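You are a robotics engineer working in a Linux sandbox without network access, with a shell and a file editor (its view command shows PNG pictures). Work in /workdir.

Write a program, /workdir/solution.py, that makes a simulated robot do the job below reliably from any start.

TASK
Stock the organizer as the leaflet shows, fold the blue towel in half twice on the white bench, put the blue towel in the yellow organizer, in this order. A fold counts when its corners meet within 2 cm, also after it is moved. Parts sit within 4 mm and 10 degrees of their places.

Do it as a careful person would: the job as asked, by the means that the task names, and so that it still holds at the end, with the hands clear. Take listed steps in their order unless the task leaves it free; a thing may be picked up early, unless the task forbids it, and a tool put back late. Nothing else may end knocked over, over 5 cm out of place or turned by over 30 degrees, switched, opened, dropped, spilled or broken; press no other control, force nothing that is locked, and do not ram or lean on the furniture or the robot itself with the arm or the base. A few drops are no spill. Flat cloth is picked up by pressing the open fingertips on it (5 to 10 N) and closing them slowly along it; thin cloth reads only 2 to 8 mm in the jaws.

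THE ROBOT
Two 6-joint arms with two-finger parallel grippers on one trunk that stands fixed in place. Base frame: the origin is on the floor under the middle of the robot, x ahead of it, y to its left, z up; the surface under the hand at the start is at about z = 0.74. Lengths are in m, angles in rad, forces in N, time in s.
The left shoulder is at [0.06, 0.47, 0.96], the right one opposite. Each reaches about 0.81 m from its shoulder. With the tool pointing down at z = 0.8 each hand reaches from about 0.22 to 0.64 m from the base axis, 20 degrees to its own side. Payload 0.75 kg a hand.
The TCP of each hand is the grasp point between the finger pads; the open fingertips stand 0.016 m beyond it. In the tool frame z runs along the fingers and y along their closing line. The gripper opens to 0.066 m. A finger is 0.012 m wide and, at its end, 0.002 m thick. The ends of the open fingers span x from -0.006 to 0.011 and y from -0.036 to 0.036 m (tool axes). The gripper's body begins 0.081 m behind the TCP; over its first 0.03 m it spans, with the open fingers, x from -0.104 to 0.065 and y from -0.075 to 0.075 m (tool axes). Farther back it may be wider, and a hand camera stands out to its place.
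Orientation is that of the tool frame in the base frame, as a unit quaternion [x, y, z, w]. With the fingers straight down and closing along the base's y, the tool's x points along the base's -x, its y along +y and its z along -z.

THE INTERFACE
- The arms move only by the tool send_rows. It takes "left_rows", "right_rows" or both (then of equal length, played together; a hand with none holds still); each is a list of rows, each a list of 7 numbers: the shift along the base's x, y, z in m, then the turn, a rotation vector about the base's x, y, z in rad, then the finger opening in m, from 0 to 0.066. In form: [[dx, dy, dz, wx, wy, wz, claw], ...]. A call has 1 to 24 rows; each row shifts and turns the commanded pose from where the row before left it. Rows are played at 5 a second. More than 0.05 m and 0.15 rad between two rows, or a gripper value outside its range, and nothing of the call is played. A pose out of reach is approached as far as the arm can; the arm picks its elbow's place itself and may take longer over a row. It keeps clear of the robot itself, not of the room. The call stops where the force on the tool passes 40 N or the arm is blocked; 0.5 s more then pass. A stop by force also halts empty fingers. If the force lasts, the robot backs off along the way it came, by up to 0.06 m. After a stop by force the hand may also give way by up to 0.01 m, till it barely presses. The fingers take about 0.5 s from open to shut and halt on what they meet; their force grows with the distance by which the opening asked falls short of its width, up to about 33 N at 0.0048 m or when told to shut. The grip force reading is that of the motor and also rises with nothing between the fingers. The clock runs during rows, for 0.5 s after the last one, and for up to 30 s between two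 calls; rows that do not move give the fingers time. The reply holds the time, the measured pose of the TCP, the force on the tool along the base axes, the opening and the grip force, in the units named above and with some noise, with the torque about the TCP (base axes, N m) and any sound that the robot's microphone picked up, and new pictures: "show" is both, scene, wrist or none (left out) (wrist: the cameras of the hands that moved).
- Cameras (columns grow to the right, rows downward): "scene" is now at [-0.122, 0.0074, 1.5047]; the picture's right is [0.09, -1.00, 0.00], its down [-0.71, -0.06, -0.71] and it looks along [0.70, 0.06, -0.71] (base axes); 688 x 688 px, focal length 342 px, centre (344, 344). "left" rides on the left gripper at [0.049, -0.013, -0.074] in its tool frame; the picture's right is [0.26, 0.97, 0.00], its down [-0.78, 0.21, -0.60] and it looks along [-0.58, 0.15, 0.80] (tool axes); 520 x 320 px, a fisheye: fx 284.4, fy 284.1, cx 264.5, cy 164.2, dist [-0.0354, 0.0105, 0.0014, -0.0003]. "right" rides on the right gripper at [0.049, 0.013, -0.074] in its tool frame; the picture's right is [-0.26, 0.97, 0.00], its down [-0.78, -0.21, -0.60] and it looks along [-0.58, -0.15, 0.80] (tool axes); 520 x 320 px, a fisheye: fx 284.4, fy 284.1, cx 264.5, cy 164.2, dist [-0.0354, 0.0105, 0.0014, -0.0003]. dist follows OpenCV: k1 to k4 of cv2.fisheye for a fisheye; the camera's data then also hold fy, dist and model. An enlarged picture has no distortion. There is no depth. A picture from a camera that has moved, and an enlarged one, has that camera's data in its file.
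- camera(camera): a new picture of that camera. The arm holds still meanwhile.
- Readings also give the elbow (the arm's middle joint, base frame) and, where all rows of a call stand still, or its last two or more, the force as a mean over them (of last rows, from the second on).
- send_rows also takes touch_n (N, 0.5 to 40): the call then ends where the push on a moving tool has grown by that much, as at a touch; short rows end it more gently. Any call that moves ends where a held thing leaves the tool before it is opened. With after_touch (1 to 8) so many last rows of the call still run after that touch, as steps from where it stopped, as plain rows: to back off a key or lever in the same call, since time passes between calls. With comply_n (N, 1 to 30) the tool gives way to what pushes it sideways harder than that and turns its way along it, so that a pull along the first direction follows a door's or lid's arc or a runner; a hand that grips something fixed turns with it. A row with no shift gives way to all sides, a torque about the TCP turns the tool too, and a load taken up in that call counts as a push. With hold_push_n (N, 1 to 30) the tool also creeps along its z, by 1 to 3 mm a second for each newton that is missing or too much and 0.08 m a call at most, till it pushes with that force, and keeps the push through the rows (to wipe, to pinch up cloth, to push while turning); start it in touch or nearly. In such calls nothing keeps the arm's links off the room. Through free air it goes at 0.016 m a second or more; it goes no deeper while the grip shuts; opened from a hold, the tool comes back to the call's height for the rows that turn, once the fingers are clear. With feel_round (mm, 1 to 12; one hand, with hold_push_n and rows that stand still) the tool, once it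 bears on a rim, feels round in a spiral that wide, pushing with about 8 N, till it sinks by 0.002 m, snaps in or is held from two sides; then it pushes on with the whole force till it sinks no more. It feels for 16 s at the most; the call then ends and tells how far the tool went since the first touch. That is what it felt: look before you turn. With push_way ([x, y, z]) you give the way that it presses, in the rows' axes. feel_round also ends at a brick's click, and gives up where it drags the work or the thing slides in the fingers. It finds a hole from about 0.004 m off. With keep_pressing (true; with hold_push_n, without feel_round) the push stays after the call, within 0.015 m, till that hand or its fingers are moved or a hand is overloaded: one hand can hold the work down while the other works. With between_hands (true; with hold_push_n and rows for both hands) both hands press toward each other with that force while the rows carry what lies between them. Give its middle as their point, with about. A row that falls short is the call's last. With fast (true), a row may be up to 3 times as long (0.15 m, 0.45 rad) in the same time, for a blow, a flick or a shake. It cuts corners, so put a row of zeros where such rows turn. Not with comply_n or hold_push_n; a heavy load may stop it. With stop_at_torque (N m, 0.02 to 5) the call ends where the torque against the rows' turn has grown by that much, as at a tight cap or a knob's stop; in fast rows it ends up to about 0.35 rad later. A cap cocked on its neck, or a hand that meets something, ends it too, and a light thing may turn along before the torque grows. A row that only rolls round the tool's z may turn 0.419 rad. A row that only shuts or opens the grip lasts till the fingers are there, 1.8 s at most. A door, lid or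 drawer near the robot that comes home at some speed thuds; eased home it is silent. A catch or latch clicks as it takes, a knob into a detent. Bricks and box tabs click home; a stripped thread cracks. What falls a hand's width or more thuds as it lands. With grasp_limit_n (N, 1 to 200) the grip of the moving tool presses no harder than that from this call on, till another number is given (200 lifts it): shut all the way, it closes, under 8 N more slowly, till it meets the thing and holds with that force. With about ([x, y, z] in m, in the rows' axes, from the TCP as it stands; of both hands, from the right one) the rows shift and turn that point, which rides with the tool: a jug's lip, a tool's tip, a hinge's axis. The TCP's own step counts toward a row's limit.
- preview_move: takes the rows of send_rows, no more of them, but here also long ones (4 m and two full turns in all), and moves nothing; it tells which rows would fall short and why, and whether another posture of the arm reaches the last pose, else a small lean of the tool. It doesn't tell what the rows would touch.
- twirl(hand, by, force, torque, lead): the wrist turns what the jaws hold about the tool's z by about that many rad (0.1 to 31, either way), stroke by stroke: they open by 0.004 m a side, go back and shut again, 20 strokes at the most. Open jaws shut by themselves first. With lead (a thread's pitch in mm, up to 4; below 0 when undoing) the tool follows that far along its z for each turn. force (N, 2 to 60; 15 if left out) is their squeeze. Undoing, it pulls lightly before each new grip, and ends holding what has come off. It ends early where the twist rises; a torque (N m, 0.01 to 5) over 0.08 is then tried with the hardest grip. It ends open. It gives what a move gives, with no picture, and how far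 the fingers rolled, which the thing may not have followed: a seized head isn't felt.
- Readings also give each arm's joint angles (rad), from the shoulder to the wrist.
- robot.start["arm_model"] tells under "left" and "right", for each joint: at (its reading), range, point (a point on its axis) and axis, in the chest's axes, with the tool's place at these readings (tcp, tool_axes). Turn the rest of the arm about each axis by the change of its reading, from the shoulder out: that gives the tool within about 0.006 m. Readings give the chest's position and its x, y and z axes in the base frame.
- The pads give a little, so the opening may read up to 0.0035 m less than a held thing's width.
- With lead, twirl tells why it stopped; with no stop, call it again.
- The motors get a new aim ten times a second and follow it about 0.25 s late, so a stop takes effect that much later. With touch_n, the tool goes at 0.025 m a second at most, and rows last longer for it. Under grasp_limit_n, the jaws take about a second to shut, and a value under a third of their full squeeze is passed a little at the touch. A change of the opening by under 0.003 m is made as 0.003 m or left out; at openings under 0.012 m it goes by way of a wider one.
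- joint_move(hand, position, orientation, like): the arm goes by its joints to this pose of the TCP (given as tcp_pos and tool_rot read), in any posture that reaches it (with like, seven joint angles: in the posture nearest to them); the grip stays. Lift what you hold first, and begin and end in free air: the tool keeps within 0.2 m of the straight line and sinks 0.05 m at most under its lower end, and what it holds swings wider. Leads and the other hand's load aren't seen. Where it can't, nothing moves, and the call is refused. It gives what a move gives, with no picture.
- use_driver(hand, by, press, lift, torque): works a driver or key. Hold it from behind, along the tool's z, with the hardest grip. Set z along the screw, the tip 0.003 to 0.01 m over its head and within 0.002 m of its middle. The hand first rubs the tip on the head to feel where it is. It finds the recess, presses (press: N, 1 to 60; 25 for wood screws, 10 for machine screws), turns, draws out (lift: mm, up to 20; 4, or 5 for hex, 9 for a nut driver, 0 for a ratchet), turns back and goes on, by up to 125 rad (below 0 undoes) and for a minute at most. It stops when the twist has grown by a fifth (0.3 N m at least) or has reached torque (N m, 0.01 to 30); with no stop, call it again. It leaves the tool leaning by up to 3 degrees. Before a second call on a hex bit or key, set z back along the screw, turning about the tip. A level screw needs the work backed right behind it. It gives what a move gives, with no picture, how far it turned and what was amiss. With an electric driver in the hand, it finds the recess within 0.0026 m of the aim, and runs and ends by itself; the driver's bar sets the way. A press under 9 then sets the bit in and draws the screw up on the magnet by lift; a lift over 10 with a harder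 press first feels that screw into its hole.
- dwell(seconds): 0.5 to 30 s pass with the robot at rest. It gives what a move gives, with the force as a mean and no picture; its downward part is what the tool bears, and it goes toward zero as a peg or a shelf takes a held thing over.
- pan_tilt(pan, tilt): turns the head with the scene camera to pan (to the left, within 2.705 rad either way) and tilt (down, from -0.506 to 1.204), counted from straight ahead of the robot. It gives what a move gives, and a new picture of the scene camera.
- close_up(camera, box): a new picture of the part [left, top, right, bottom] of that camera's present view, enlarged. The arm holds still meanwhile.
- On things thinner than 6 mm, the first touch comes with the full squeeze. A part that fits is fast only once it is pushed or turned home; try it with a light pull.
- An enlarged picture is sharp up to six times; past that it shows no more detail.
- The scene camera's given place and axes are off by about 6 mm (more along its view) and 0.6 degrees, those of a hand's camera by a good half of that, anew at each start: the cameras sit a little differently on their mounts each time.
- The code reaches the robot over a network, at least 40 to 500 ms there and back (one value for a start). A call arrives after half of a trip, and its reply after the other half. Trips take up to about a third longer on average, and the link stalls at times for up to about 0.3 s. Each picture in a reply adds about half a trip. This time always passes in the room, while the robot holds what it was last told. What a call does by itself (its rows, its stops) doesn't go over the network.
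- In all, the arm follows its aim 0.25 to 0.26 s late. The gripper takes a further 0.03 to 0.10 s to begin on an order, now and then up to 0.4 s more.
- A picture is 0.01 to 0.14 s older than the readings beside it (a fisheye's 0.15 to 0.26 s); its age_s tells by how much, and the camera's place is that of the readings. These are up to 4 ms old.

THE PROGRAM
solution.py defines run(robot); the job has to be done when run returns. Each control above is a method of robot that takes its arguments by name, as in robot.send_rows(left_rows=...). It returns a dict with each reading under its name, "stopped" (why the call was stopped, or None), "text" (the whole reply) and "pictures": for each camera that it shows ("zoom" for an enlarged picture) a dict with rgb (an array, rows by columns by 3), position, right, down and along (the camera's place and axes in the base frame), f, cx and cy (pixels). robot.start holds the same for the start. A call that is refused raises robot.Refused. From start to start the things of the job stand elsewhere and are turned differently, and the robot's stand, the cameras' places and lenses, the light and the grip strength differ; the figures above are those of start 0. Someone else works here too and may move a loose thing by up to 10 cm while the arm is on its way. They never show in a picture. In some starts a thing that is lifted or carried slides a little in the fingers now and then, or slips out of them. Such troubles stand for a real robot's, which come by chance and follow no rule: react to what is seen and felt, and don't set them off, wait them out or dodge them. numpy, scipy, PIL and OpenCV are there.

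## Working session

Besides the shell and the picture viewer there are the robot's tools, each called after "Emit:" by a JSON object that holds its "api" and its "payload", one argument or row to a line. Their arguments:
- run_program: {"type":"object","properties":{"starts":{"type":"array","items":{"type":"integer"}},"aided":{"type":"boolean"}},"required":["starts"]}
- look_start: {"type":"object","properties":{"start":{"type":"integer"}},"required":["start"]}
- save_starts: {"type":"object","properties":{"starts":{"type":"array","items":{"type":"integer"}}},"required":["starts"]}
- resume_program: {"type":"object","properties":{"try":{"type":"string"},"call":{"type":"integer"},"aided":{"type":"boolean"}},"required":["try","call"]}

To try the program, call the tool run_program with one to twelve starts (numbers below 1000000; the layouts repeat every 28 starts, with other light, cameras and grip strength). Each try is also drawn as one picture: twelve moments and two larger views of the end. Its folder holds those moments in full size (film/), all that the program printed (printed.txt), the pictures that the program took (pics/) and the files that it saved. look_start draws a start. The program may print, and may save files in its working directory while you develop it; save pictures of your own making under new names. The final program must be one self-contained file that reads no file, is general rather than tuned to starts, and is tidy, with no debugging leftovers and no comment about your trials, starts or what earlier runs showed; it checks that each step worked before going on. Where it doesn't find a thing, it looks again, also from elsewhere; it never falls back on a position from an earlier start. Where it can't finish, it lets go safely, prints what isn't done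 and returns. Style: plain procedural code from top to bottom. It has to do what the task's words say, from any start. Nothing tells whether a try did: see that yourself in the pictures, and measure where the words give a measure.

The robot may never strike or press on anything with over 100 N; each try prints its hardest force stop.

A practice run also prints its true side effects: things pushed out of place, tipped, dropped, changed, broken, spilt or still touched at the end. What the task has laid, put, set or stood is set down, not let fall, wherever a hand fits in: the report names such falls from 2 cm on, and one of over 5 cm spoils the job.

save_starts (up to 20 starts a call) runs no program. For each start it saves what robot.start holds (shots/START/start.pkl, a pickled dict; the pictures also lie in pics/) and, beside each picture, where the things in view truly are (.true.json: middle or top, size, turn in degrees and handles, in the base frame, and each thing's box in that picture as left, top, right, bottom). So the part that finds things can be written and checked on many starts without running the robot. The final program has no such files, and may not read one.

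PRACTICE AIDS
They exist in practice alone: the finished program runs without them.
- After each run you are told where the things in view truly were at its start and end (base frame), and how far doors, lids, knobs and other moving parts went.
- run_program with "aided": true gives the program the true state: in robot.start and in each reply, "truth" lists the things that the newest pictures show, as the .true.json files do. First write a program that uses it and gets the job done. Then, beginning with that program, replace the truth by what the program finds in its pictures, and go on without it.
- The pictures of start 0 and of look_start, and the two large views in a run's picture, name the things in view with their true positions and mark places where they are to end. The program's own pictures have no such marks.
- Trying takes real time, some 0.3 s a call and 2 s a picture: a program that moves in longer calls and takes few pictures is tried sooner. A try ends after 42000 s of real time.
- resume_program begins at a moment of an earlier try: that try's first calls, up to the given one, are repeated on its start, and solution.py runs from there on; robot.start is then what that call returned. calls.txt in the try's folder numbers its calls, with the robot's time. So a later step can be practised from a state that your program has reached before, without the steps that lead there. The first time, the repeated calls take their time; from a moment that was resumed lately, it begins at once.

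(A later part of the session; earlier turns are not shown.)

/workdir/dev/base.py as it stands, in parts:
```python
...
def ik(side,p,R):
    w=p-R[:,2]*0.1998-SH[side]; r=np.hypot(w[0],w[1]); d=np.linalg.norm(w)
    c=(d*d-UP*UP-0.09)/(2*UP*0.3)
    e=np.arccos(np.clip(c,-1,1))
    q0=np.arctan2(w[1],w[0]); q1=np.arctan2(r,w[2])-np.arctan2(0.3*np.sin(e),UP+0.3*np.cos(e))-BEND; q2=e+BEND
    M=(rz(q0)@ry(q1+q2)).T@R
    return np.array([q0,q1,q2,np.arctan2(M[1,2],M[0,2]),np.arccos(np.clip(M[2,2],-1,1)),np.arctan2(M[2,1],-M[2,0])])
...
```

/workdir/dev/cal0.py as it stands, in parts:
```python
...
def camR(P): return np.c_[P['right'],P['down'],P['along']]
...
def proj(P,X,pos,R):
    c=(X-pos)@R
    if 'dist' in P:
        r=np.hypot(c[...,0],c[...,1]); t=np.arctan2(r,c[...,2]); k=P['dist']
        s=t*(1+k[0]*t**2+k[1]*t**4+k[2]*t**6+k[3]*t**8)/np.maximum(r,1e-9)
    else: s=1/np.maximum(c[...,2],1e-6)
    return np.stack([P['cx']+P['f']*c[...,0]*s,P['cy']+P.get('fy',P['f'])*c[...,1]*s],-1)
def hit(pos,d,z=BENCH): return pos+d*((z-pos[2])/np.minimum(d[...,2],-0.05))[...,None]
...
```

View /workdir/view/a.png

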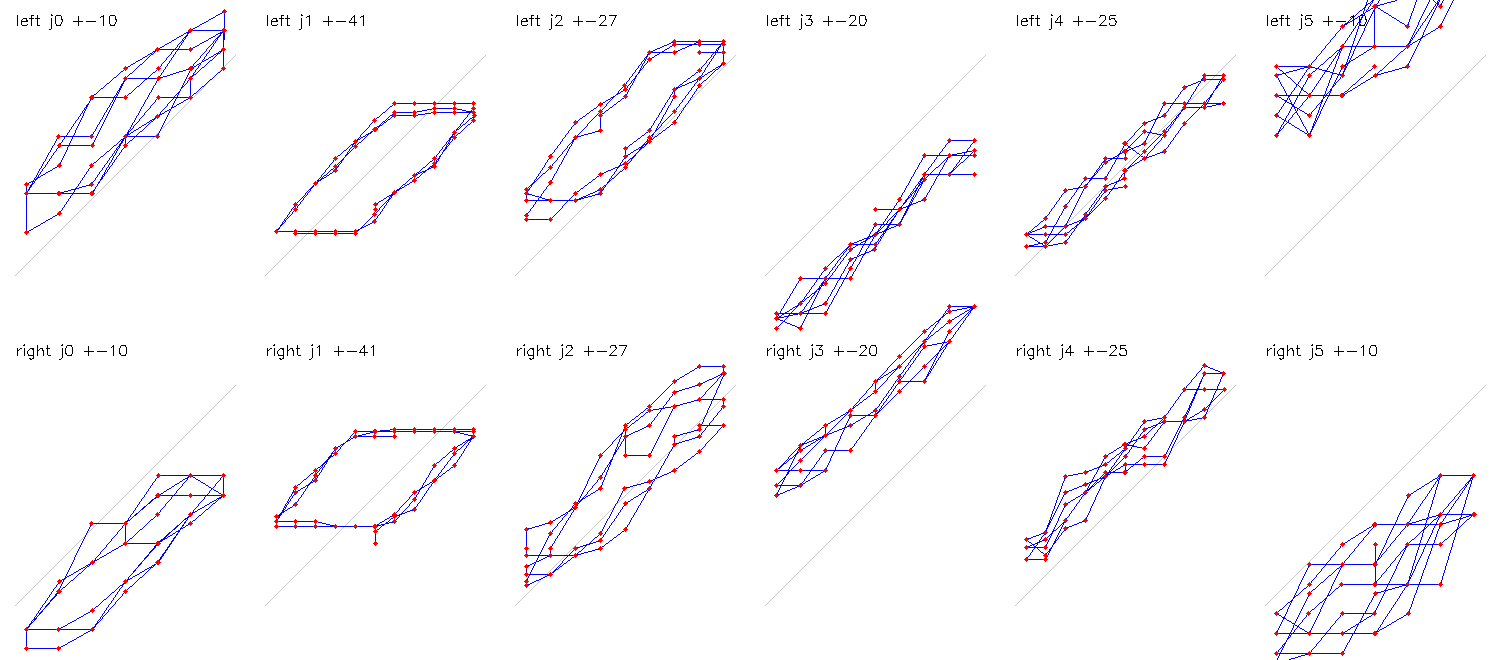

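```bash
cd /workdir; ls -la . dev runs; cat dev/base.py dev/motion.py
```

```text
.:
total 44
drwxr-xr-x  8 agent agent 4096 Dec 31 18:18 .
drwxr-xr-x 22 root  root  4096 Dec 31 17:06 ..
drwxr-xr-x  2 agent agent 4096 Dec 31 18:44 dev
drwxr-xr-x  2 agent agent 4096 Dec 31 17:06 pics
drwxr-xr-x 17 agent agent 4096 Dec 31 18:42 runs
drwxr-xr-x 30 agent agent 4096 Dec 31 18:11 shots
-rw-r--r--  1 agent agent 4476 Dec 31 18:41 solution.py
drwxr-xr-x  3 agent agent 4096 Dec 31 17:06 start0
drwxr-xr-x  2 agent agent 4096 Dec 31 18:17 view

dev:
total 48676
drwxr-xr-x 2 agent agent     4096 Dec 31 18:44 .
drwxr-xr-x 8 agent agent     4096 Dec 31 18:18 ..
-rw-r--r-- 1 agent agent      487 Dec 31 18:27 an1.py
-rw-r--r-- 1 agent agent     1900 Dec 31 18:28 an2.py
-rw-r--r-- 1 agent agent     2489 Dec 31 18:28 an3.py
-rw-r--r-- 1 agent agent      809 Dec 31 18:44 an4.py
-rw-r--r-- 1 agent agent     1449 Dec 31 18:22 base.py
-rw-r--r-- 1 agent agent 49787014 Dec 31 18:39 cal0.pkl
-rw-r--r-- 1 agent agent     3384 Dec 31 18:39 cal0.py
-rw-r--r-- 1 agent agent     3018 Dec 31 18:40 cal1.py
-rw-r--r-- 1 agent agent     1741 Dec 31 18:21 kin0.py
-rw-r--r-- 1 agent agent      668 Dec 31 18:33 mont.py
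-rw-r--r-- 1 agent agent     1994 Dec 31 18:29 motion.py
-rw-r--r-- 1 agent agent      936 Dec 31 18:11 sheet0.py

runs:
total 68
drwxr-xr-x 17 agent agent 4096 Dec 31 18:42 .
drwxr-xr-x  8 agent agent 4096 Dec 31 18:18 ..
drwxr-xr-x  3 agent agent 4096 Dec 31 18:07 002_start1
drwxr-xr-x  4 agent agent 4096 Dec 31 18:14 004_start0
drwxr-xr-x  4 agent agent 4096 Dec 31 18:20 005_start0
drwxr-xr-x  4 agent agent 4096 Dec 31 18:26 006_start0
drwxr-xr-x  4 agent agent 4096 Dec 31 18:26 006_start1
drwxr-xr-x  4 agent agent 4096 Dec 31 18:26 006_start8
drwxr-xr-x  4 agent agent 4096 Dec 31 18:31 007_start0
drwxr-xr-x  4 agent agent 4096 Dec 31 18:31 007_start1
drwxr-xr-x  4 agent agent 4096 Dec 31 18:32 007_start3
drwxr-xr-x  4 agent agent 4096 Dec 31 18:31 007_start8
drwxr-xr-x  4 agent agent 4096 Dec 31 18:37 008_start2
drwxr-xr-x  4 agent agent 4096 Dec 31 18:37 008_start24
drwxr-xr-x  4 agent agent 4096 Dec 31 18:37 008_start5
drwxr-xr-x  4 agent agent 4096 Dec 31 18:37 008_start9
drwxr-xr-x  4 agent agent 4096 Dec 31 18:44 009_start5
import numpy as np, pickle, time
from scipy.spatial.transform import Rotation as Rot
SH={'left':np.array([0.06,0.47,0.96]),'right':np.array([0.06,-0.47,0.96])}
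def rz(a): c,s=np.cos(a),np.sin(a); return np.array([[c,-s,0],[s,c,0],[0,0,1.]])
def ry(a): c,s=np.cos(a),np.sin(a); return np.array([[c,0,s],[0,1,0],[-s,0,c]])
UP=np.hypot(0.0595,0.3); BEND=np.arctan2(0.0595,0.3)
def fk(side,q):
    R1=rz(q[0])@ry(q[1]); R2=R1@ry(q[2]); R=R2@rz(q[3])@ry(q[4])@rz(q[5])
    return SH[side]+R1@[0.0595,0,0.3]+R2@[0,0,0.3]+R@[0,0,0.1998],R
def ik(side,p,R):
    w=p-R[:,2]*0.1998-SH[side]; r=np.hypot(w[0],w[1]); d=np.linalg.norm(w)
    c=(d*d-UP*UP-0.09)/(2*UP*0.3)
    e=np.arccos(np.clip(c,-1,1))
    q0=np.arctan2(w[1],w[0]); q1=np.arctan2(r,w[2])-np.arctan2(0.3*np.sin(e),UP+0.3*np.cos(e))-BEND; q2=e+BEND
    M=(rz(q0)@ry(q1+q2)).T@R
    return np.array([q0,q1,q2,np.arctan2(M[1,2],M[0,2]),np.arccos(np.clip(M[2,2],-1,1)),np.arctan2(M[2,1],-M[2,0])])
DOWN=np.diag([-1.,1,-1])
def pose(r,side): return np.array(r[side+'_tcp_pos']),Rot.from_quat(r[side+'_tool_rot']).as_matrix()
def row(a,b,g): return [*(b[0]-a[0]),*Rot.from_matrix(b[1]@a[1].T).as_rotvec(),g]
def line(a,b,n):
    w=Rot.from_matrix(b[1]@a[1].T).as_rotvec()
    return [(a[0]+(b[0]-a[0])*k/n,Rot.from_rotvec(w*k/n).as_matrix()@a[1]) for k in range(1,n+1)]
def nrows(a,b,v=0.04): return max(1,int(np.ceil(max(np.linalg.norm(b[0]-a[0])/v,Rot.from_matrix(b[1]@a[1].T).magnitude()/0.14))))
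ARM={}
LOG=[]
def band(q):
    reach=0.306*np.sin(q[1]+BEND)+0.3*np.sin(q[1]+q[2])+0.2*np.sin(q[1]+q[2]+q[4])
    return np.array([0.004,np.interp(reach,[0.3,0.45,0.55],[0.013,0.022,0.025]),0.012,0.005,0.008,0.003])
def note(r):
    for h in SH:
        if h+'_tcp_pos' in r:
            ARM.setdefault(h,{'lag':np.zeros(6),'grip':0.066}).update(pose=pose(r,h),force=np.array(r[h+'_wrist_force']),width=r[h+'_grip_width'])
    if 'truth' in r: ARM['truth']=r['truth']
    return r
def play(robot,h,path,grip=None,**kw):
    a=ARM[h]
    grips=np.broadcast_to(a['grip'] if grip is None else grip,len(path))
    for i in range(0,len(path),24):
        q0=q=ik(h,*a['pose']); lag=a['lag']; c=fk(h,q+lag*band(q)); rows=[]
        for P,g in zip(path[i:i+24],grips[i:i+24]):
            n=ik(h,*P); lag=np.clip(lag+(n-q)/0.002,-1,1); q=n
            d=fk(h,q+lag*band(q)); rows.append(row(c,d,float(g))); c=d
        last=i+24>=len(path)
        r=note(getattr(robot,'send_rows')(**{h+'_rows':rows},**(kw if last else {})))
        a['lag']=lag; a['grip']=float(g)
        if r['stopped']: print('stopped',r['stopped']); break
    return r
def go(robot,h,p,R,grip=None,v=0.03,**kw):
    T=(np.array(p,float),R); a=ARM[h]['pose']
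    n=max(1,int(np.ceil(max(np.linalg.norm(T[0]-a[0])/v,Rot.from_matrix(R@a[1].T).magnitude()/0.1))))
    return play(robot,h,line(a,T,n),grip,**kw)
def tool(yaw,tilt=0): return rz(yaw)@ry(-tilt)@DOWN
def zoom_at(robot,P,X,size):
    v=np.array(X)-P['position']; z=v@P['along']; u=P['cx']+P['f']*(v@P['right'])/z; w=P['cy']+P['f']*(v@P['down'])/z; s=size/2*P['f']/z
    return note(robot.close_up(camera='scene',box=[int(max(u-s,0)),int(max(w-s,0)),int(min(u+s,688)),int(min(w+s,688))]))
def towel(): return [t for t in ARM['truth'] if t['name']=='blue towel'][0]
def outward(h,p,yaw=None):
    d=np.array(p)-SH[h]; az=np.arctan2(d[1],d[0])
    for tilt in np.arange(0,1.3,0.02):
        R=tool(az,tilt)
        if np.linalg.norm(d-R[:,2]*0.2)<0.585: break
    return R
```

```bash
cd /workdir; cat dev/cal0.py dev/cal1.py; cat dev/mont.py
```

```text
exec(open('dev/base.py').read())
import cv2
from scipy.optimize import least_squares
from scipy.spatial import cKDTree
np.set_printoptions(precision=1,suppress=True,linewidth=200)
BENCH=0.74
def camR(P): return np.c_[P['right'],P['down'],P['along']]
def rays(P,uv):
    x=(uv[...,0]-P['cx'])/P['f']; y=(uv[...,1]-P['cy'])/P.get('fy',P['f'])
    if 'dist' in P:
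        td=np.hypot(x,y); t=td.copy(); k=P['dist']
        for _ in range(6): t=td/(1+k[0]*t**2+k[1]*t**4+k[2]*t**6+k[3]*t**8)
        s=np.sin(t)/np.maximum(td,1e-9); return np.stack([x*s,y*s,np.cos(t)],-1)
    d=np.stack([x,y,np.ones_like(x)],-1); return d/np.linalg.norm(d,axis=-1,keepdims=True)
def proj(P,X,pos,R):
    c=(X-pos)@R
    if 'dist' in P:
        r=np.hypot(c[...,0],c[...,1]); t=np.arctan2(r,c[...,2]); k=P['dist']
        s=t*(1+k[0]*t**2+k[1]*t**4+k[2]*t**6+k[3]*t**8)/np.maximum(r,1e-9)
    else: s=1/np.maximum(c[...,2],1e-6)
    return np.stack([P['cx']+P['f']*c[...,0]*s,P['cy']+P.get('fy',P['f'])*c[...,1]*s],-1)
def hit(pos,d,z=BENCH): return pos+d*((z-pos[2])/np.minimum(d[...,2],-0.05))[...,None]
def marks(P,rng,dbg=None):
    pos,R=P['position'],camR(P)
    c=hit(pos,rays(P,np.array([P['rgb'].shape[1]/2,P['rgb'].shape[0]/2]))@R.T) if 'dist' not in P else pos+np.r_[R[:2,2]*0.15,0]
    g=np.arange(-rng,rng,0.001); X=np.stack(np.broadcast_arrays(c[0]+g[:,None],c[1]+g[None],BENCH),-1)
    uv=proj(P,X,pos,R).astype(np.float32)
    im=cv2.remap(P['rgb'],uv[...,0],uv[...,1],cv2.INTER_LINEAR)
    f=cv2.GaussianBlur(im.astype(np.float32),(0,0),0.8)+1; v=f.mean(2)
    ok=(f.max(2)-f.min(2)<0.33*f.max(2))&(f[...,2]<1.12*f[...,0])
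    ok&=v>0.42*np.percentile(v[ok&(v>20)],85)
    ok&=(pos[2]-BENCH)>0.5*np.linalg.norm(X-pos,axis=2)
    ok=cv2.erode(ok.astype(np.uint8),np.ones((7,7)))
    bg=cv2.medianBlur(np.clip(v,0,255).astype(np.uint8),17).astype(np.float32)+1
    d=np.log((v+0.5)/bg)
    out=[]
    for sg,th in ((-1,0.055),(1,0.045)):
        n,lab,st,_=cv2.connectedComponentsWithStats((sg*d>th).astype(np.uint8))
        for i in range(1,n):
            if not 10<=st[i,4]<250: continue
            x0,y0,w,h=st[i,:4]; ii,jj=np.nonzero(lab[y0:y0+h,x0:x0+w]==i); ii+=y0; jj+=x0
            if not ok[ii,jj].all(): continue
            wt=sg*d[ii,jj]
            if wt.max()<1.5*th: continue
            p=X[ii,jj]; m=wt@p/wt.sum(); C=np.cov(p[:,:2].T,aweights=wt); e,V=np.linalg.eigh(C)
            if e[0]>0.0016**2: continue
            ray=(m-pos)@R; out.append((*ray/np.linalg.norm(ray),sg,np.arctan2(V[1,1],V[0,1]),np.sqrt(12*e[1])))
            if dbg is not None: cv2.circle(im,(int(jj.mean()),int(ii.mean())),8,(255,0,0) if sg<0 else (0,0,255),1)
    if dbg is not None: dbg.append(im[::-1,::-1,::-1])
    return np.array(out).reshape(-1,6)
if __name__=='__main__':
    data={}
    for s in (2,5,9,24):
        L=pickle.load(open(f'runs/008_start{s}/log.pkl','rb')); dbg=[]
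        S=[r['pictures']['zoom'] for t,c,r in L if t=='map']
        M=np.vstack([marks(P,0.36,dbg) for P in S])
        W={h:[(r['pictures'][h],pose(r,h),marks(r['pictures'][h],0.36,dbg),c[h]) for t,c,r in L if t=='cal'] for h in SH}
        print(s,len(M),{h:[len(w[2]) for w in W[h]] for h in W})
        data[s]=(S[0],M,W,L[0][2]['truth'])
        if s==5: cv2.imwrite('view/a.png',np.vstack([np.hstack([dbg[0],dbg[2]]),np.hstack([dbg[4],dbg[18]])]))
    pickle.dump(data,open('dev/cal0.pkl','wb'))
exec(open('dev/cal0.py').read().split("if __name__")[0])
data=pickle.load(open('dev/cal0.pkl','rb'))
def rv(w): return Rot.from_rotvec(w).as_matrix()
def grav(q):
    a,b,c=np.sin(q[1]+BEND),np.sin(q[1]+q[2]),np.sin(q[1]+q[2]+q[4])
    return np.array([0,(a+0.7*b+0.15*c)/1.5,b+0.2*c,0,c,0])
def handcam(h,P,ps,x,lag,mode):
    q=ik(h,*ps); qq=q+x[:6]
    if mode>=1: qq=qq+x[12:18]*(grav(q)-[0,0.8,1,0,0,0])
    if mode>=2: qq=qq+x[18:24]*lag
    p,R=fk(h,qq); M=R@ps[1].T
    return p+M@(P['position']-ps[0])+R@x[6:9], R@rv(x[9:12])@ps[1].T@camR(P)
for s,(S,M,W,truth) in data.items():
    def scene(x): return hit(S['position']+x[:3],M[:,:3]@(rv(x[3:6])@camR(S)).T)[:,:2]
    def feat(p,m): return np.c_[p,m[:,3]*0.05,0.012*np.cos(2*m[:,4])*np.minimum(m[:,5]/0.015,1),0.012*np.sin(2*m[:,4])*np.minimum(m[:,5]/0.015,1)]
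    tree=cKDTree(feat(scene(np.zeros(6)),M))
    X={}; t0=time.time()
    for h in SH:
        g=np.radians(np.arange(-6,6.1,1.5)); G=np.stack(np.meshgrid(g,g,g),-1).reshape(-1,3); RG=Rot.from_rotvec(G).as_matrix(); sc=0
        for P,ps,m,c in W[h]:
            if not len(m): continue
            A=rz(ik(h,*ps)[0]); D=A@RG@A.T
            pos=ps[0]+D@(P['position']-ps[0]); d=np.einsum('gij,nj->gni',D@camR(P),m[:,:3])
            p=pos[:,None]+d*((BENCH-pos[:,2:3])/d[...,2])[...,None]
            dist=tree.query(feat(p.reshape(-1,3)[:,:2],np.tile(m,(len(G),1))))[0].reshape(len(G),-1)
            sc=sc+np.exp(-0.5*(dist/0.008)**2).sum(1)
        k=np.argmax(sc); P,ps=W[h][1][:2]; A=rz(ik(h,*ps)[0])
        X[h]=np.r_[ik(h,ps[0],A@RG[k]@A.T@ps[1])-ik(h,*ps),np.zeros(18)]
    for mode in (0,1,2):
        if mode==0: x=np.r_[np.zeros(6),X['left'],X['right']]
        sig=np.r_[[0.006]*3,[0.008]*3,np.tile([0.05]*6+[0.003]*3+[0.005]*3+[0.03]*6+[0.01]*6,2)]
        views=[(h,i,P,ps,m,np.clip((ik(h,*c)-ik(h,*ps))/[0.004,0.01,0.01,0.01,0.01,0.005],-1,1)) for i,h in enumerate(SH) for P,ps,m,c in W[h] if len(m)]
        def pts(x):
            o=[]
            for h,i,P,ps,m,lag in views:
                pos,R=handcam(h,P,ps,x[6+24*i:30+24*i],lag,mode); o.append(hit(pos,m[:,:3]@R.T)[:,:2])
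            return np.vstack(o)
        mm=np.vstack([v[4] for v in views]); vid=np.concatenate([[k]*len(v[4]) for k,v in enumerate(views)])
        for gate in ((0.02,0.014,0.01,0.007,0.006) if mode==0 else (0.007,0.006)):
            d,j=cKDTree(feat(scene(x[:6]),M)).query(feat(pts(x),mm)); ok=d<gate
            x=least_squares(lambda x:np.r_[((pts(x)-scene(x[:6])[j])[ok]/0.0015).ravel(),x/sig],x,loss='soft_l1',x_scale=sig,max_nfev=6).x
        e=(pts(x)-scene(x[:6])[j])*1e3
        print(s,'mode',mode,'inl',ok.sum(),len(ok),'med',np.median(np.linalg.norm(e[ok],axis=1)).round(2),'per view mean',np.round([np.linalg.norm(np.median(e[ok&(vid==k)],0)) for k in range(len(views))],1))
        if mode==2:
          print('  scene',x[:6]*1e3,time.time()-t0)
          for i in (0,1): y=np.round(x[6+24*i:30+24*i]*1e3).astype(int); print('  d',y[:6],'mount',y[6:12],'sag',y[12:18],'bl',y[18:])
import sys,glob,cv2,numpy as np
# mont.py out cols size file...
out,cols,size=sys.argv[1],int(sys.argv[2]),int(sys.argv[3]); fs=sys.argv[4:]
ims=[]
for f in fs:
    im=cv2.imread(f); s=size/max(im.shape[:2]); im=cv2.resize(im,None,fx=s,fy=s,interpolation=cv2.INTER_AREA)
    cv2.putText(im,f.split('/')[-3][-7:]+' '+f.split('/')[-1][:-4] if f.count('/')>1 else f,(4,14),0,0.45,(0,0,255),1); ims.append(im)
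H=max(i.shape[0] for i in ims)
T=[]
for im in ims:
    t=np.zeros((H,size,3),np.uint8); t[:im.shape[0],:im.shape[1]]=im[:H,:size]; T.append(t)
while len(T)%cols: T.append(T[0]*0)
cv2.imwrite(out,np.vstack([np.hstack(T[i:i+cols]) for i in range(0,len(T),cols)]))
```

View /workdir/start0/pics/000_scene.png

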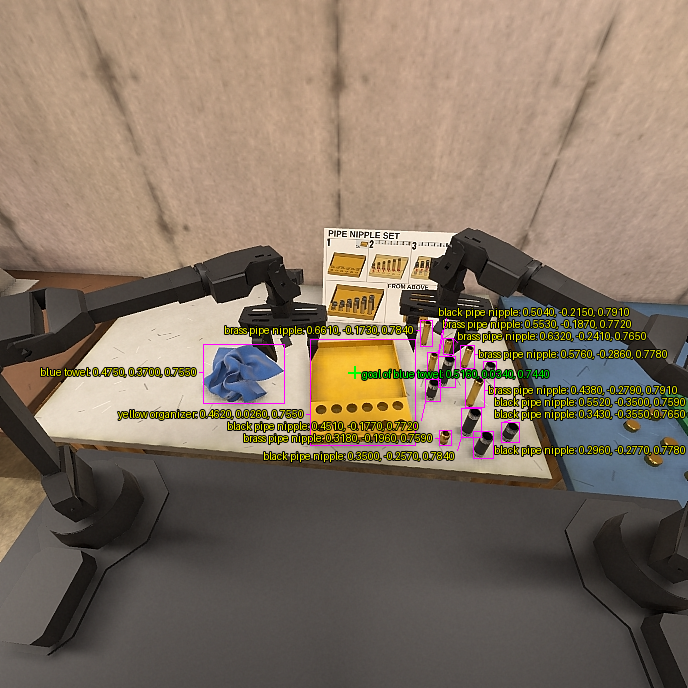

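```bash
cd /workdir; cat solution.py | tail -40; ls view runs/008_start2/pics | head -80; python3 -c "
import json;d=json.load(open('shots/0/pics/000_scene.true.json'));print(json.dumps(d)[:2500])"
```

```text
    return r
def go(robot,h,p,R,grip=None,v=0.03,**kw):
    T=(np.array(p,float),R); a=ARM[h]['pose']
    n=max(1,int(np.ceil(max(np.linalg.norm(T[0]-a[0])/v,Rot.from_matrix(R@a[1].T).magnitude()/0.1))))
    return play(robot,h,line(a,T,n),grip,**kw)
def tool(yaw,tilt=0): return rz(yaw)@ry(-tilt)@DOWN
def zoom_at(robot,P,X,size):
    v=np.array(X)-P['position']; z=v@P['along']; u=P['cx']+P['f']*(v@P['right'])/z; w=P['cy']+P['f']*(v@P['down'])/z; s=size/2*P['f']/z
    return note(robot.close_up(camera='scene',box=[int(max(u-s,0)),int(max(w-s,0)),int(min(u+s,688)),int(min(w+s,688))]))
def towel(): return [t for t in ARM['truth'] if t['name']=='blue towel'][0]
def outward(h,p,yaw=None):
    d=np.array(p)-SH[h]; az=np.arctan2(d[1],d[0])
    for tilt in np.arange(0,1.3,0.02):
        R=tool(az,tilt)
        if np.linalg.norm(d-R[:,2]*0.2)<0.585: break
    return R
def run(robot):
    s=robot.start
    cmd={h:pose(s,h) for h in SH}
    def send(tag,paths,g=0.066,**kw):
        a={}
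        for h,P in paths.items():
            a[h+'_rows']=[row(x,y,g) for x,y in zip([cmd[h]]+P[:-1],P)]; cmd[h]=P[-1]
        r=robot.send_rows(**a,**kw); r.pop('truth',None); LOG.append((tag,dict(cmd),r)); return r
    def go(tag,T,**kw):
        n=max(nrows(cmd[h],T[h]) for h in T)
        return send(tag,{h:line(cmd[h],T[h],n) for h in T},**kw)
    rng=np.random.default_rng(1)
    for rl,rr in ((0.4,0.55),):
        T={'left':(np.array([0.06+rl,0.47,0.86]),DOWN),'right':(np.array([0.06+rr,-0.47,0.90]),DOWN)}
        go('post',T)
        q={h:ik(h,*T[h]) for h in SH}
        amp=np.array([12,45,30,20,25,10])*1e-3
        per=np.array([14,22,18,16,20,12])
        for k in range(66):
            kk=k-(k//11)
            d=amp*(2/np.pi)*np.arcsin(np.sin(2*np.pi*kk/per))
            go('j',{h:fk(h,q[h]+d) for h in SH})
    for t,c,r in LOG: r.pop('text',None)
    pickle.dump(LOG,open('log.pkl','wb'))
runs/008_start2/pics:
000_left.json
000_left.png
000_right.json
000_right.png
000_scene.json
000_scene.png
002_scene.json
002_scene.png
003_zoom.json
003_zoom.png
004_zoom.json
004_zoom.png
005_zoom.json
005_zoom.png
007_left.json
007_left.png
007_right.json
007_right.png
010_left.json
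010_left.png
010_right.json
010_right.png
012_left.json
012_left.png
012_right.json
012_right.png
015_left.json
015_left.png
015_right.json
015_right.png
017_left.json
017_left.png
017_right.json
017_right.png
020_left.json
020_left.png
020_right.json
020_right.png
023_left.json
023_left.png
023_right.json
023_right.png
025_left.json
025_left.png
025_right.json
025_right.png
028_left.json
028_left.png
028_right.json
028_right.png
030_left.json
030_left.png
030_right.json
030_right.png
033_left.json
033_left.png
033_right.json
033_right.png
035_zoom.json
035_zoom.png
036_zoom.json
036_zoom.png
038_zoom.json
038_zoom.png
039_zoom.json
039_zoom.png
043_zoom.json
043_zoom.png
047_zoom.json
047_zoom.png

view:
a.png
sheet0.png
sheet12.png
sheet18.png
sheet24.png
sheet6.png
{"time_s": 0.0, "things": [{"name": "yellow organizer", "centre": [0.462, 0.026, 0.755], "size": [0.256, 0.33, 0.03], "yaw": -81.0, "tilt": 0, "foot_top_z": [0.74, 0.77], "box": [310, 339, 415, 445]}, {"name": "brass pipe nipple", "centre": [0.318, -0.196, 0.759], "size": [0.021, 0.021, 0.038], "yaw": -177.0, "tilt": 0, "foot_top_z": [0.74, 0.778], "box": [439, 430, 451, 445]}, {"name": "brass pipe nipple", "centre": [0.632, -0.241, 0.765], "size": [0.021, 0.021, 0.051], "yaw": 127.0, "tilt": 0, "foot_top_z": [0.74, 0.791], "box": [443, 338, 453, 354]}, {"name": "brass pipe nipple", "centre": [0.553, -0.187, 0.772], "size": [0.021, 0.021, 0.064], "yaw": 106.0, "tilt": 0, "foot_top_z": [0.74, 0.803], "box": [427, 352, 438, 372]}, {"name": "brass pipe nipple", "centre": [0.576, -0.286, 0.778], "size": [0.021, 0.021, 0.076], "yaw": -31.0, "tilt": 0, "foot_top_z": [0.74, 0.816], "box": [460, 345, 474, 368]}, {"name": "brass pipe nipple", "centre": [0.661, -0.173, 0.784], "size": [0.021, 0.021, 0.089], "yaw": -54.0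, "tilt": 0, "foot_top_z": [0.74, 0.829], "box": [420, 320, 432, 346]}, {"name": "brass pipe nipple", "centre": [0.438, -0.279, 0.791], "size": [0.021, 0.021, 0.102], "yaw": -87.0, "tilt": 0, "foot_top_z": [0.74, 0.842], "box": [465, 377, 484, 407]}, {"name": "black pipe nipple", "centre": [0.552, -0.35, 0.759], "size": [0.026, 0.026, 0.038], "yaw": -84.0, "tilt": 0, "foot_top_z": [0.74, 0.778], "box": [483, 361, 496, 377]}, {"name": "black pipe nipple", "centre": [0.343, -0.355, 0.765], "size": [0.026, 0.026, 0.051], "yaw": -179.0, "tilt": 0, "foot_top_z": [0.74, 0.791], "box": [501, 422, 519, 442]}, {"name": "black pipe nipple", "centre": [0.451, -0.177, 0.772], "size": [0.026, 0.026, 0.064], "yaw": -65.0, "tilt": 0, "foot_top_z": [0.74, 0.803], "box": [425, 379, 440, 401]}, {"name": "black pipe nipple", "centre": [0.296, -0.277, 0.778], "size": [0.026, 0.026, 0.076], "yaw": 66.0, "tilt": 0, "foot_top_z": [0.74, 0.816], "box": [473, 431, 493, 458]}, {"name": "black pipe nipple", "centre": [0.35, -0.257, 0.784], "size": [0.026, 0.026, 0.089], "yaw": 119.0, "tilt": 0, "foot_top_z": [0.74, 0.829], "box": [461, 408, 481, 437]}, {"name": "black pipe nipple", "centre": [0.504, -0.215, 0.791], "size": [0.026, 0.026, 0.102], "yaw": 176.0, "tilt": 0, "foot_top_z": [0.74, 0.842], "box": [438, 356, 455, 387]}, {"name": "blue towel", "centre": [0.475, 0.37, 0.755], "corners": [[0.405, 0.427, 0.752], [0.422, 0.272, 0.741], [0.533, 0.271, 0.741], [0.585, 0.468, 0
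```

```bash
cd /workdir; python3 -c "
import json
for s in (0,1,2,3):
  d=json.load(open(f'shots/{s}/pics/000_scene.true.json'));print([t for t in d['things'] if 'towel' in t['name']]); print([k for k in d])
"; python3 - <<'E'
import pickle,cv2,numpy as np
exec(open('/workdir/dev/cal0.py').read().split("if __name__")[0])
ims=[]
for s in (2,5,9,24):
    L=pickle.load(open(f'runs/008_start{s}/log.pkl','rb'))
    P=[r['pictures']['zoom'] for t,c,r in L if t=='map'][0]
    tw=[t for t in L[0][2]['truth'] if 'towel' in t['name']][0]
    c=tw['centre']; g=np.arange(-0.18,0.18,0.0006)
    X=np.stack(np.broadcast_arrays(c[0]-g[:,None],c[1]-g[None],0.745),-1)
    uv=proj(P,X,P['position'],camR(P)).astype(np.float32)
    im=cv2.remap(P['rgb'],uv[...,0],uv[...,1],cv2.INTER_CUBIC)[...,::-1].copy()
    for k,p in enumerate(tw['own_corners']):
        q=hit(P['position'],(np.array(p)-P['position'])/np.linalg.norm(np.array(p)-P['position']),0.745)
        u=(int((c[1]-q[1]+0.18)/0.0006),int((c[0]-q[0]+0.18)/0.0006)); cv2.circle(im,u,4,(0,0,255),1); cv2.putText(im,f'{k} {p[2]:.3f}',u,0,0.5,(0,0,255),1)
    ims.append(im)
cv2.imwrite('view/a.png',np.vstack([np.hstack(ims[:2]),np.hstack(ims[2:])]))
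E
```

```text
[{'name': 'blue towel', 'centre': [0.475, 0.37, 0.755], 'corners': [[0.405, 0.427, 0.752], [0.422, 0.272, 0.741], [0.533, 0.271, 0.741], [0.585, 0.468, 0.741]], 'top_z': 0.798, 'own_corners': [[0.439, 0.372, 0.741], [0.402, 0.289, 0.764], [0.508, 0.244, 0.741], [0.585, 0.468, 0.741]], 'lies_open': 0.36, 'box': [203, 344, 284, 403]}]
['time_s', 'things']
[{'name': 'blue towel', 'centre': [0.504, 0.28, 0.757], 'corners': [[0.416, 0.311, 0.755], [0.419, 0.204, 0.741], [0.625, 0.28, 0.741], [0.613, 0.371, 0.741]], 'top_z': 0.805, 'own_corners': [[0.467, 0.289, 0.741], [0.41, 0.219, 0.771], [0.48, 0.223, 0.769], [0.613, 0.371, 0.741]], 'lies_open': 0.29, 'box': [231, 314, 281, 364]}]
['time_s', 'things']
[{'name': 'blue towel', 'centre': [0.528, 0.185, 0.757], 'corners': [[0.432, 0.133, 0.754], [0.6, 0.113, 0.741], [0.66, 0.287, 0.741], [0.485, 0.255, 0.741]], 'top_z': 0.807, 'own_corners': [[0.49, 0.174, 0.741], [0.49, 0.097, 0.776], [0.531, 0.08, 0.779], [0.66, 0.287, 0.741]], 'lies_open': 0.37, 'box': [273, 314, 329, 359]}]
['time_s', 'things']
[{'name': 'blue towel', 'centre': [0.442, 0.368, 0.759], 'corners': [[0.356, 0.345, 0.754], [0.424, 0.27, 0.741], [0.534, 0.42, 0.76], [0.489, 0.495, 0.741]], 'top_z': 0.802, 'own_corners': [[0.412, 0.346, 0.741], [0.407, 0.279, 0.771], [0.415, 0.29, 0.766], [0.477, 0.482, 0.741]], 'lies_open': 0.27, 'box': [178, 346, 248, 394]}]
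['time_s', 'things']
```

View /workdir/view/a.png

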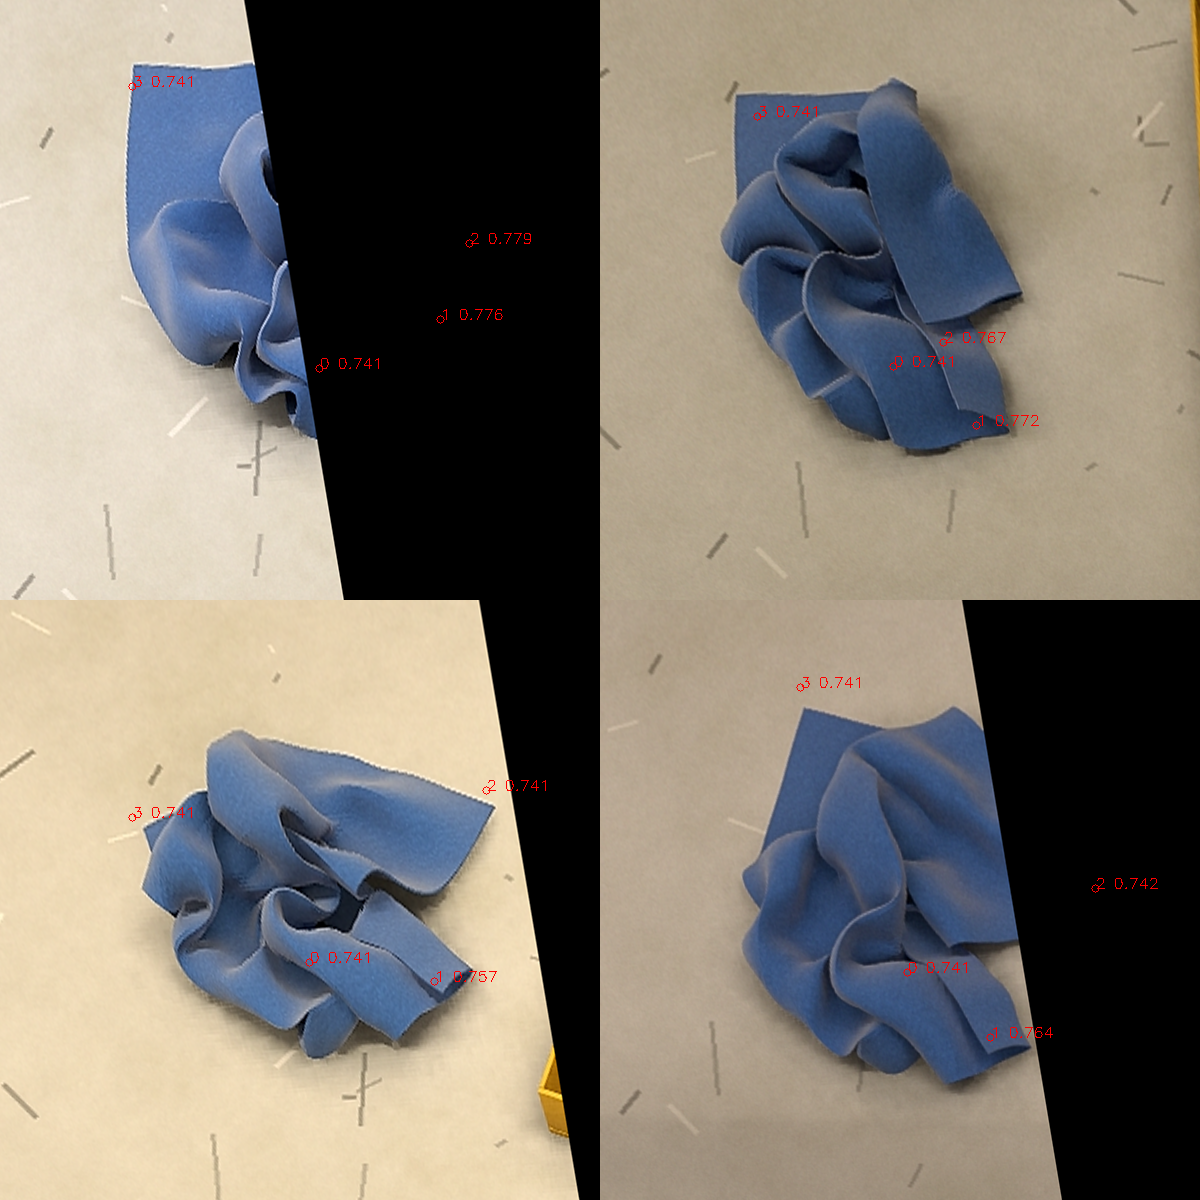

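```bash
cd /workdir; python3 - <<'E'
import pickle,cv2,numpy as np,json
exec(open('/workdir/dev/cal0.py').read().split("if __name__")[0])
np.set_printoptions(precision=2)
L=pickle.load(open(f'runs/008_start2/log.pkl','rb'))
for t,c,r in L:
    if t=='cal': print(t,[(c[h][0],ik(h,*c[h])) for h in ('left',)],r['time'])
print([t for t,c,r in L])
print({k:v for k,v in L[0][2].items() if k not in('pictures','truth','text')}.keys())
print({k:v for k,v in r['pictures'][list(r['pictures'])[0]].items() if k!='rgb'} if r.get('pictures') else '')
print(set(json.load(open(f'shots/{s}/pics/000_scene.true.json'))['things'][0]['foot_top_z'][0] for s in range(28)))
ims=[]
for s in (2,5,9,24):
    L=pickle.load(open(f'runs/008_start{s}/log.pkl','rb'))
    C=[r for t,c,r in L if t=='cal']
    ims.append(np.hstack([C[1]['pictures']['left']['rgb'],C[1]['pictures']['right']['rgb'],np.median([c['pictures']['left']['rgb'] for c in C],0).astype(np.uint8)])[...,::-1])
cv2.imwrite('view/a.png',np.vstack(ims))
S=pickle.load(open('shots/0/start.pkl','rb'))
print([ (j['range']) for j in S['arm_model']['left']['joints']] if 'joints' in S['arm_model']['left'] else S['arm_model']['left'])
E
```

```text
cal [(array([0.36, 0.47, 0.93]), array([ 0.  , -0.09,  2.13, -0.  ,  1.11,  0.  ]))] 10.7
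cal [(array([0.51, 0.47, 0.93]), array([ 0.  ,  0.37,  1.5 , -0.  ,  1.27, -0.  ]))] 13.3
cal [(array([0.59, 0.42, 0.91]), array([-0.1 ,  0.67,  1.06, -0.  ,  1.41,  0.7 ]))] 16.3
cal [(array([0.53, 0.3 , 0.93]), array([-0.35,  0.54,  1.22,  0.  ,  1.38, -1.15]))] 20.5
cal [(array([0.43, 0.27, 0.9 ]), array([-0.5 ,  0.31,  1.7 , -0.  ,  1.13,  0.  ]))] 24.3
cal [(array([0.36, 0.33, 0.9 ]), array([-0.45,  0.05,  2.07, -0.  ,  1.02,  1.05]))] 27.7
cal [(array([0.41, 0.44, 0.91]), array([-0.1 ,  0.09,  1.98,  0.  ,  1.07, -1.3 ]))] 33.7
cal [(array([0.67, 0.38, 0.93]), array([-0.15,  0.69,  1.03,  0.  ,  0.97, -0.  ]))] 37.7
cal [(array([0.59, 0.31, 0.95]), array([-0.26,  0.51,  1.23, -0.11,  1.12,  0.37]))] 40.3
cal [(array([0.5 , 0.38, 0.95]), array([-0.2 ,  0.65,  1.01,  0.  ,  1.88,  0.  ]))] 43.3
cal [(array([0.51, 0.47, 0.93]), array([0.  , 0.37, 1.5 , 0.  , 1.27, 0.  ]))] 45.9
['start', 'park', 'scene', 'map', 'map', 'map', 'mv', 'cal', 'mv', 'cal', 'mv', 'cal', 'mv', 'cal', 'mv', 'cal', 'mv', 'cal', 'mv', 'cal', 'mv', 'cal', 'mv', 'cal', 'mv', 'cal', 'mv', 'cal', 'g', 'fingleft0.066', 'fingright0.066', 'g', 'fingleft0.03', 'fingright0.03', 'mv', 'side', 'sidepic', 'mv', 'side', 'sidepic']
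dict_keys(['stopped', 'time', 'left_tcp_pos', 'left_tool_rot', 'left_wrist_force', 'left_moment', 'left_grip_width', 'left_gripper_force', 'left_joint angles', 'left_elbow', 'right_tcp_pos', 'right_tool_rot', 'right_wrist_force', 'right_moment', 'right_grip_width', 'right_gripper_force', 'right_joint angles', 'right_elbow', 'chest position', 'chest axes', 'head pan, tilt', 'arm_model'])
{'position': array([-0.13,  0.01,  1.5 ]), 'right': array([ 0.08, -1.  ,  0.  ]), 'down': array([-0.75, -0.06, -0.66]), 'along': array([ 0.66,  0.05, -0.75]), 'f': 1997.0, 'cx': 1024.7, 'cy': 651.4, 'age_s': 0.115}
{0.74}
{'at': [0.88174, 0.16563, 0.0, 1.47288, 0.00209, 1.51198, 0.87895], 'range': [[-3.05433, 3.05433], [-1.81514, 1.22173], [0.0, 0.0], [0.03491, 3.10669], [-3.05433, 3.05433], [-1.8326, 2.19911], [-3.05433, 3.05433]], 'point': [[0.06, 0.47, -0.048], [0.06, 0.47, 0.0], [0.06, 0.47, 0.0], [0.1288, 0.3865, 0.2861], [0.2557, 0.2325, 0.2725], [0.3191, 0.1555, 0.2658], [0.3184, 0.1561, 0.161]], 'axis': [[0.0, 0.0, -1.0], [0.7718, 0.6359, 0.0], [0.0, 0.0, 0.0], [0.7718, 0.6359, 0.0], [-0.6344, 0.77, 0.0677], [0.7717, 0.636, -0.002], [0.0073, -0.0056, 1.0]], 'slides': [False, False, False, False, False, False, False], 'tcp': [0.3177, 0.1566, 0.066], 'tool_axes': [[-1.0, 0.0019, 0.0065], [0.0019, 1.0, 0.0056], [-0.0065, 0.0056, -1.0]]}
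```

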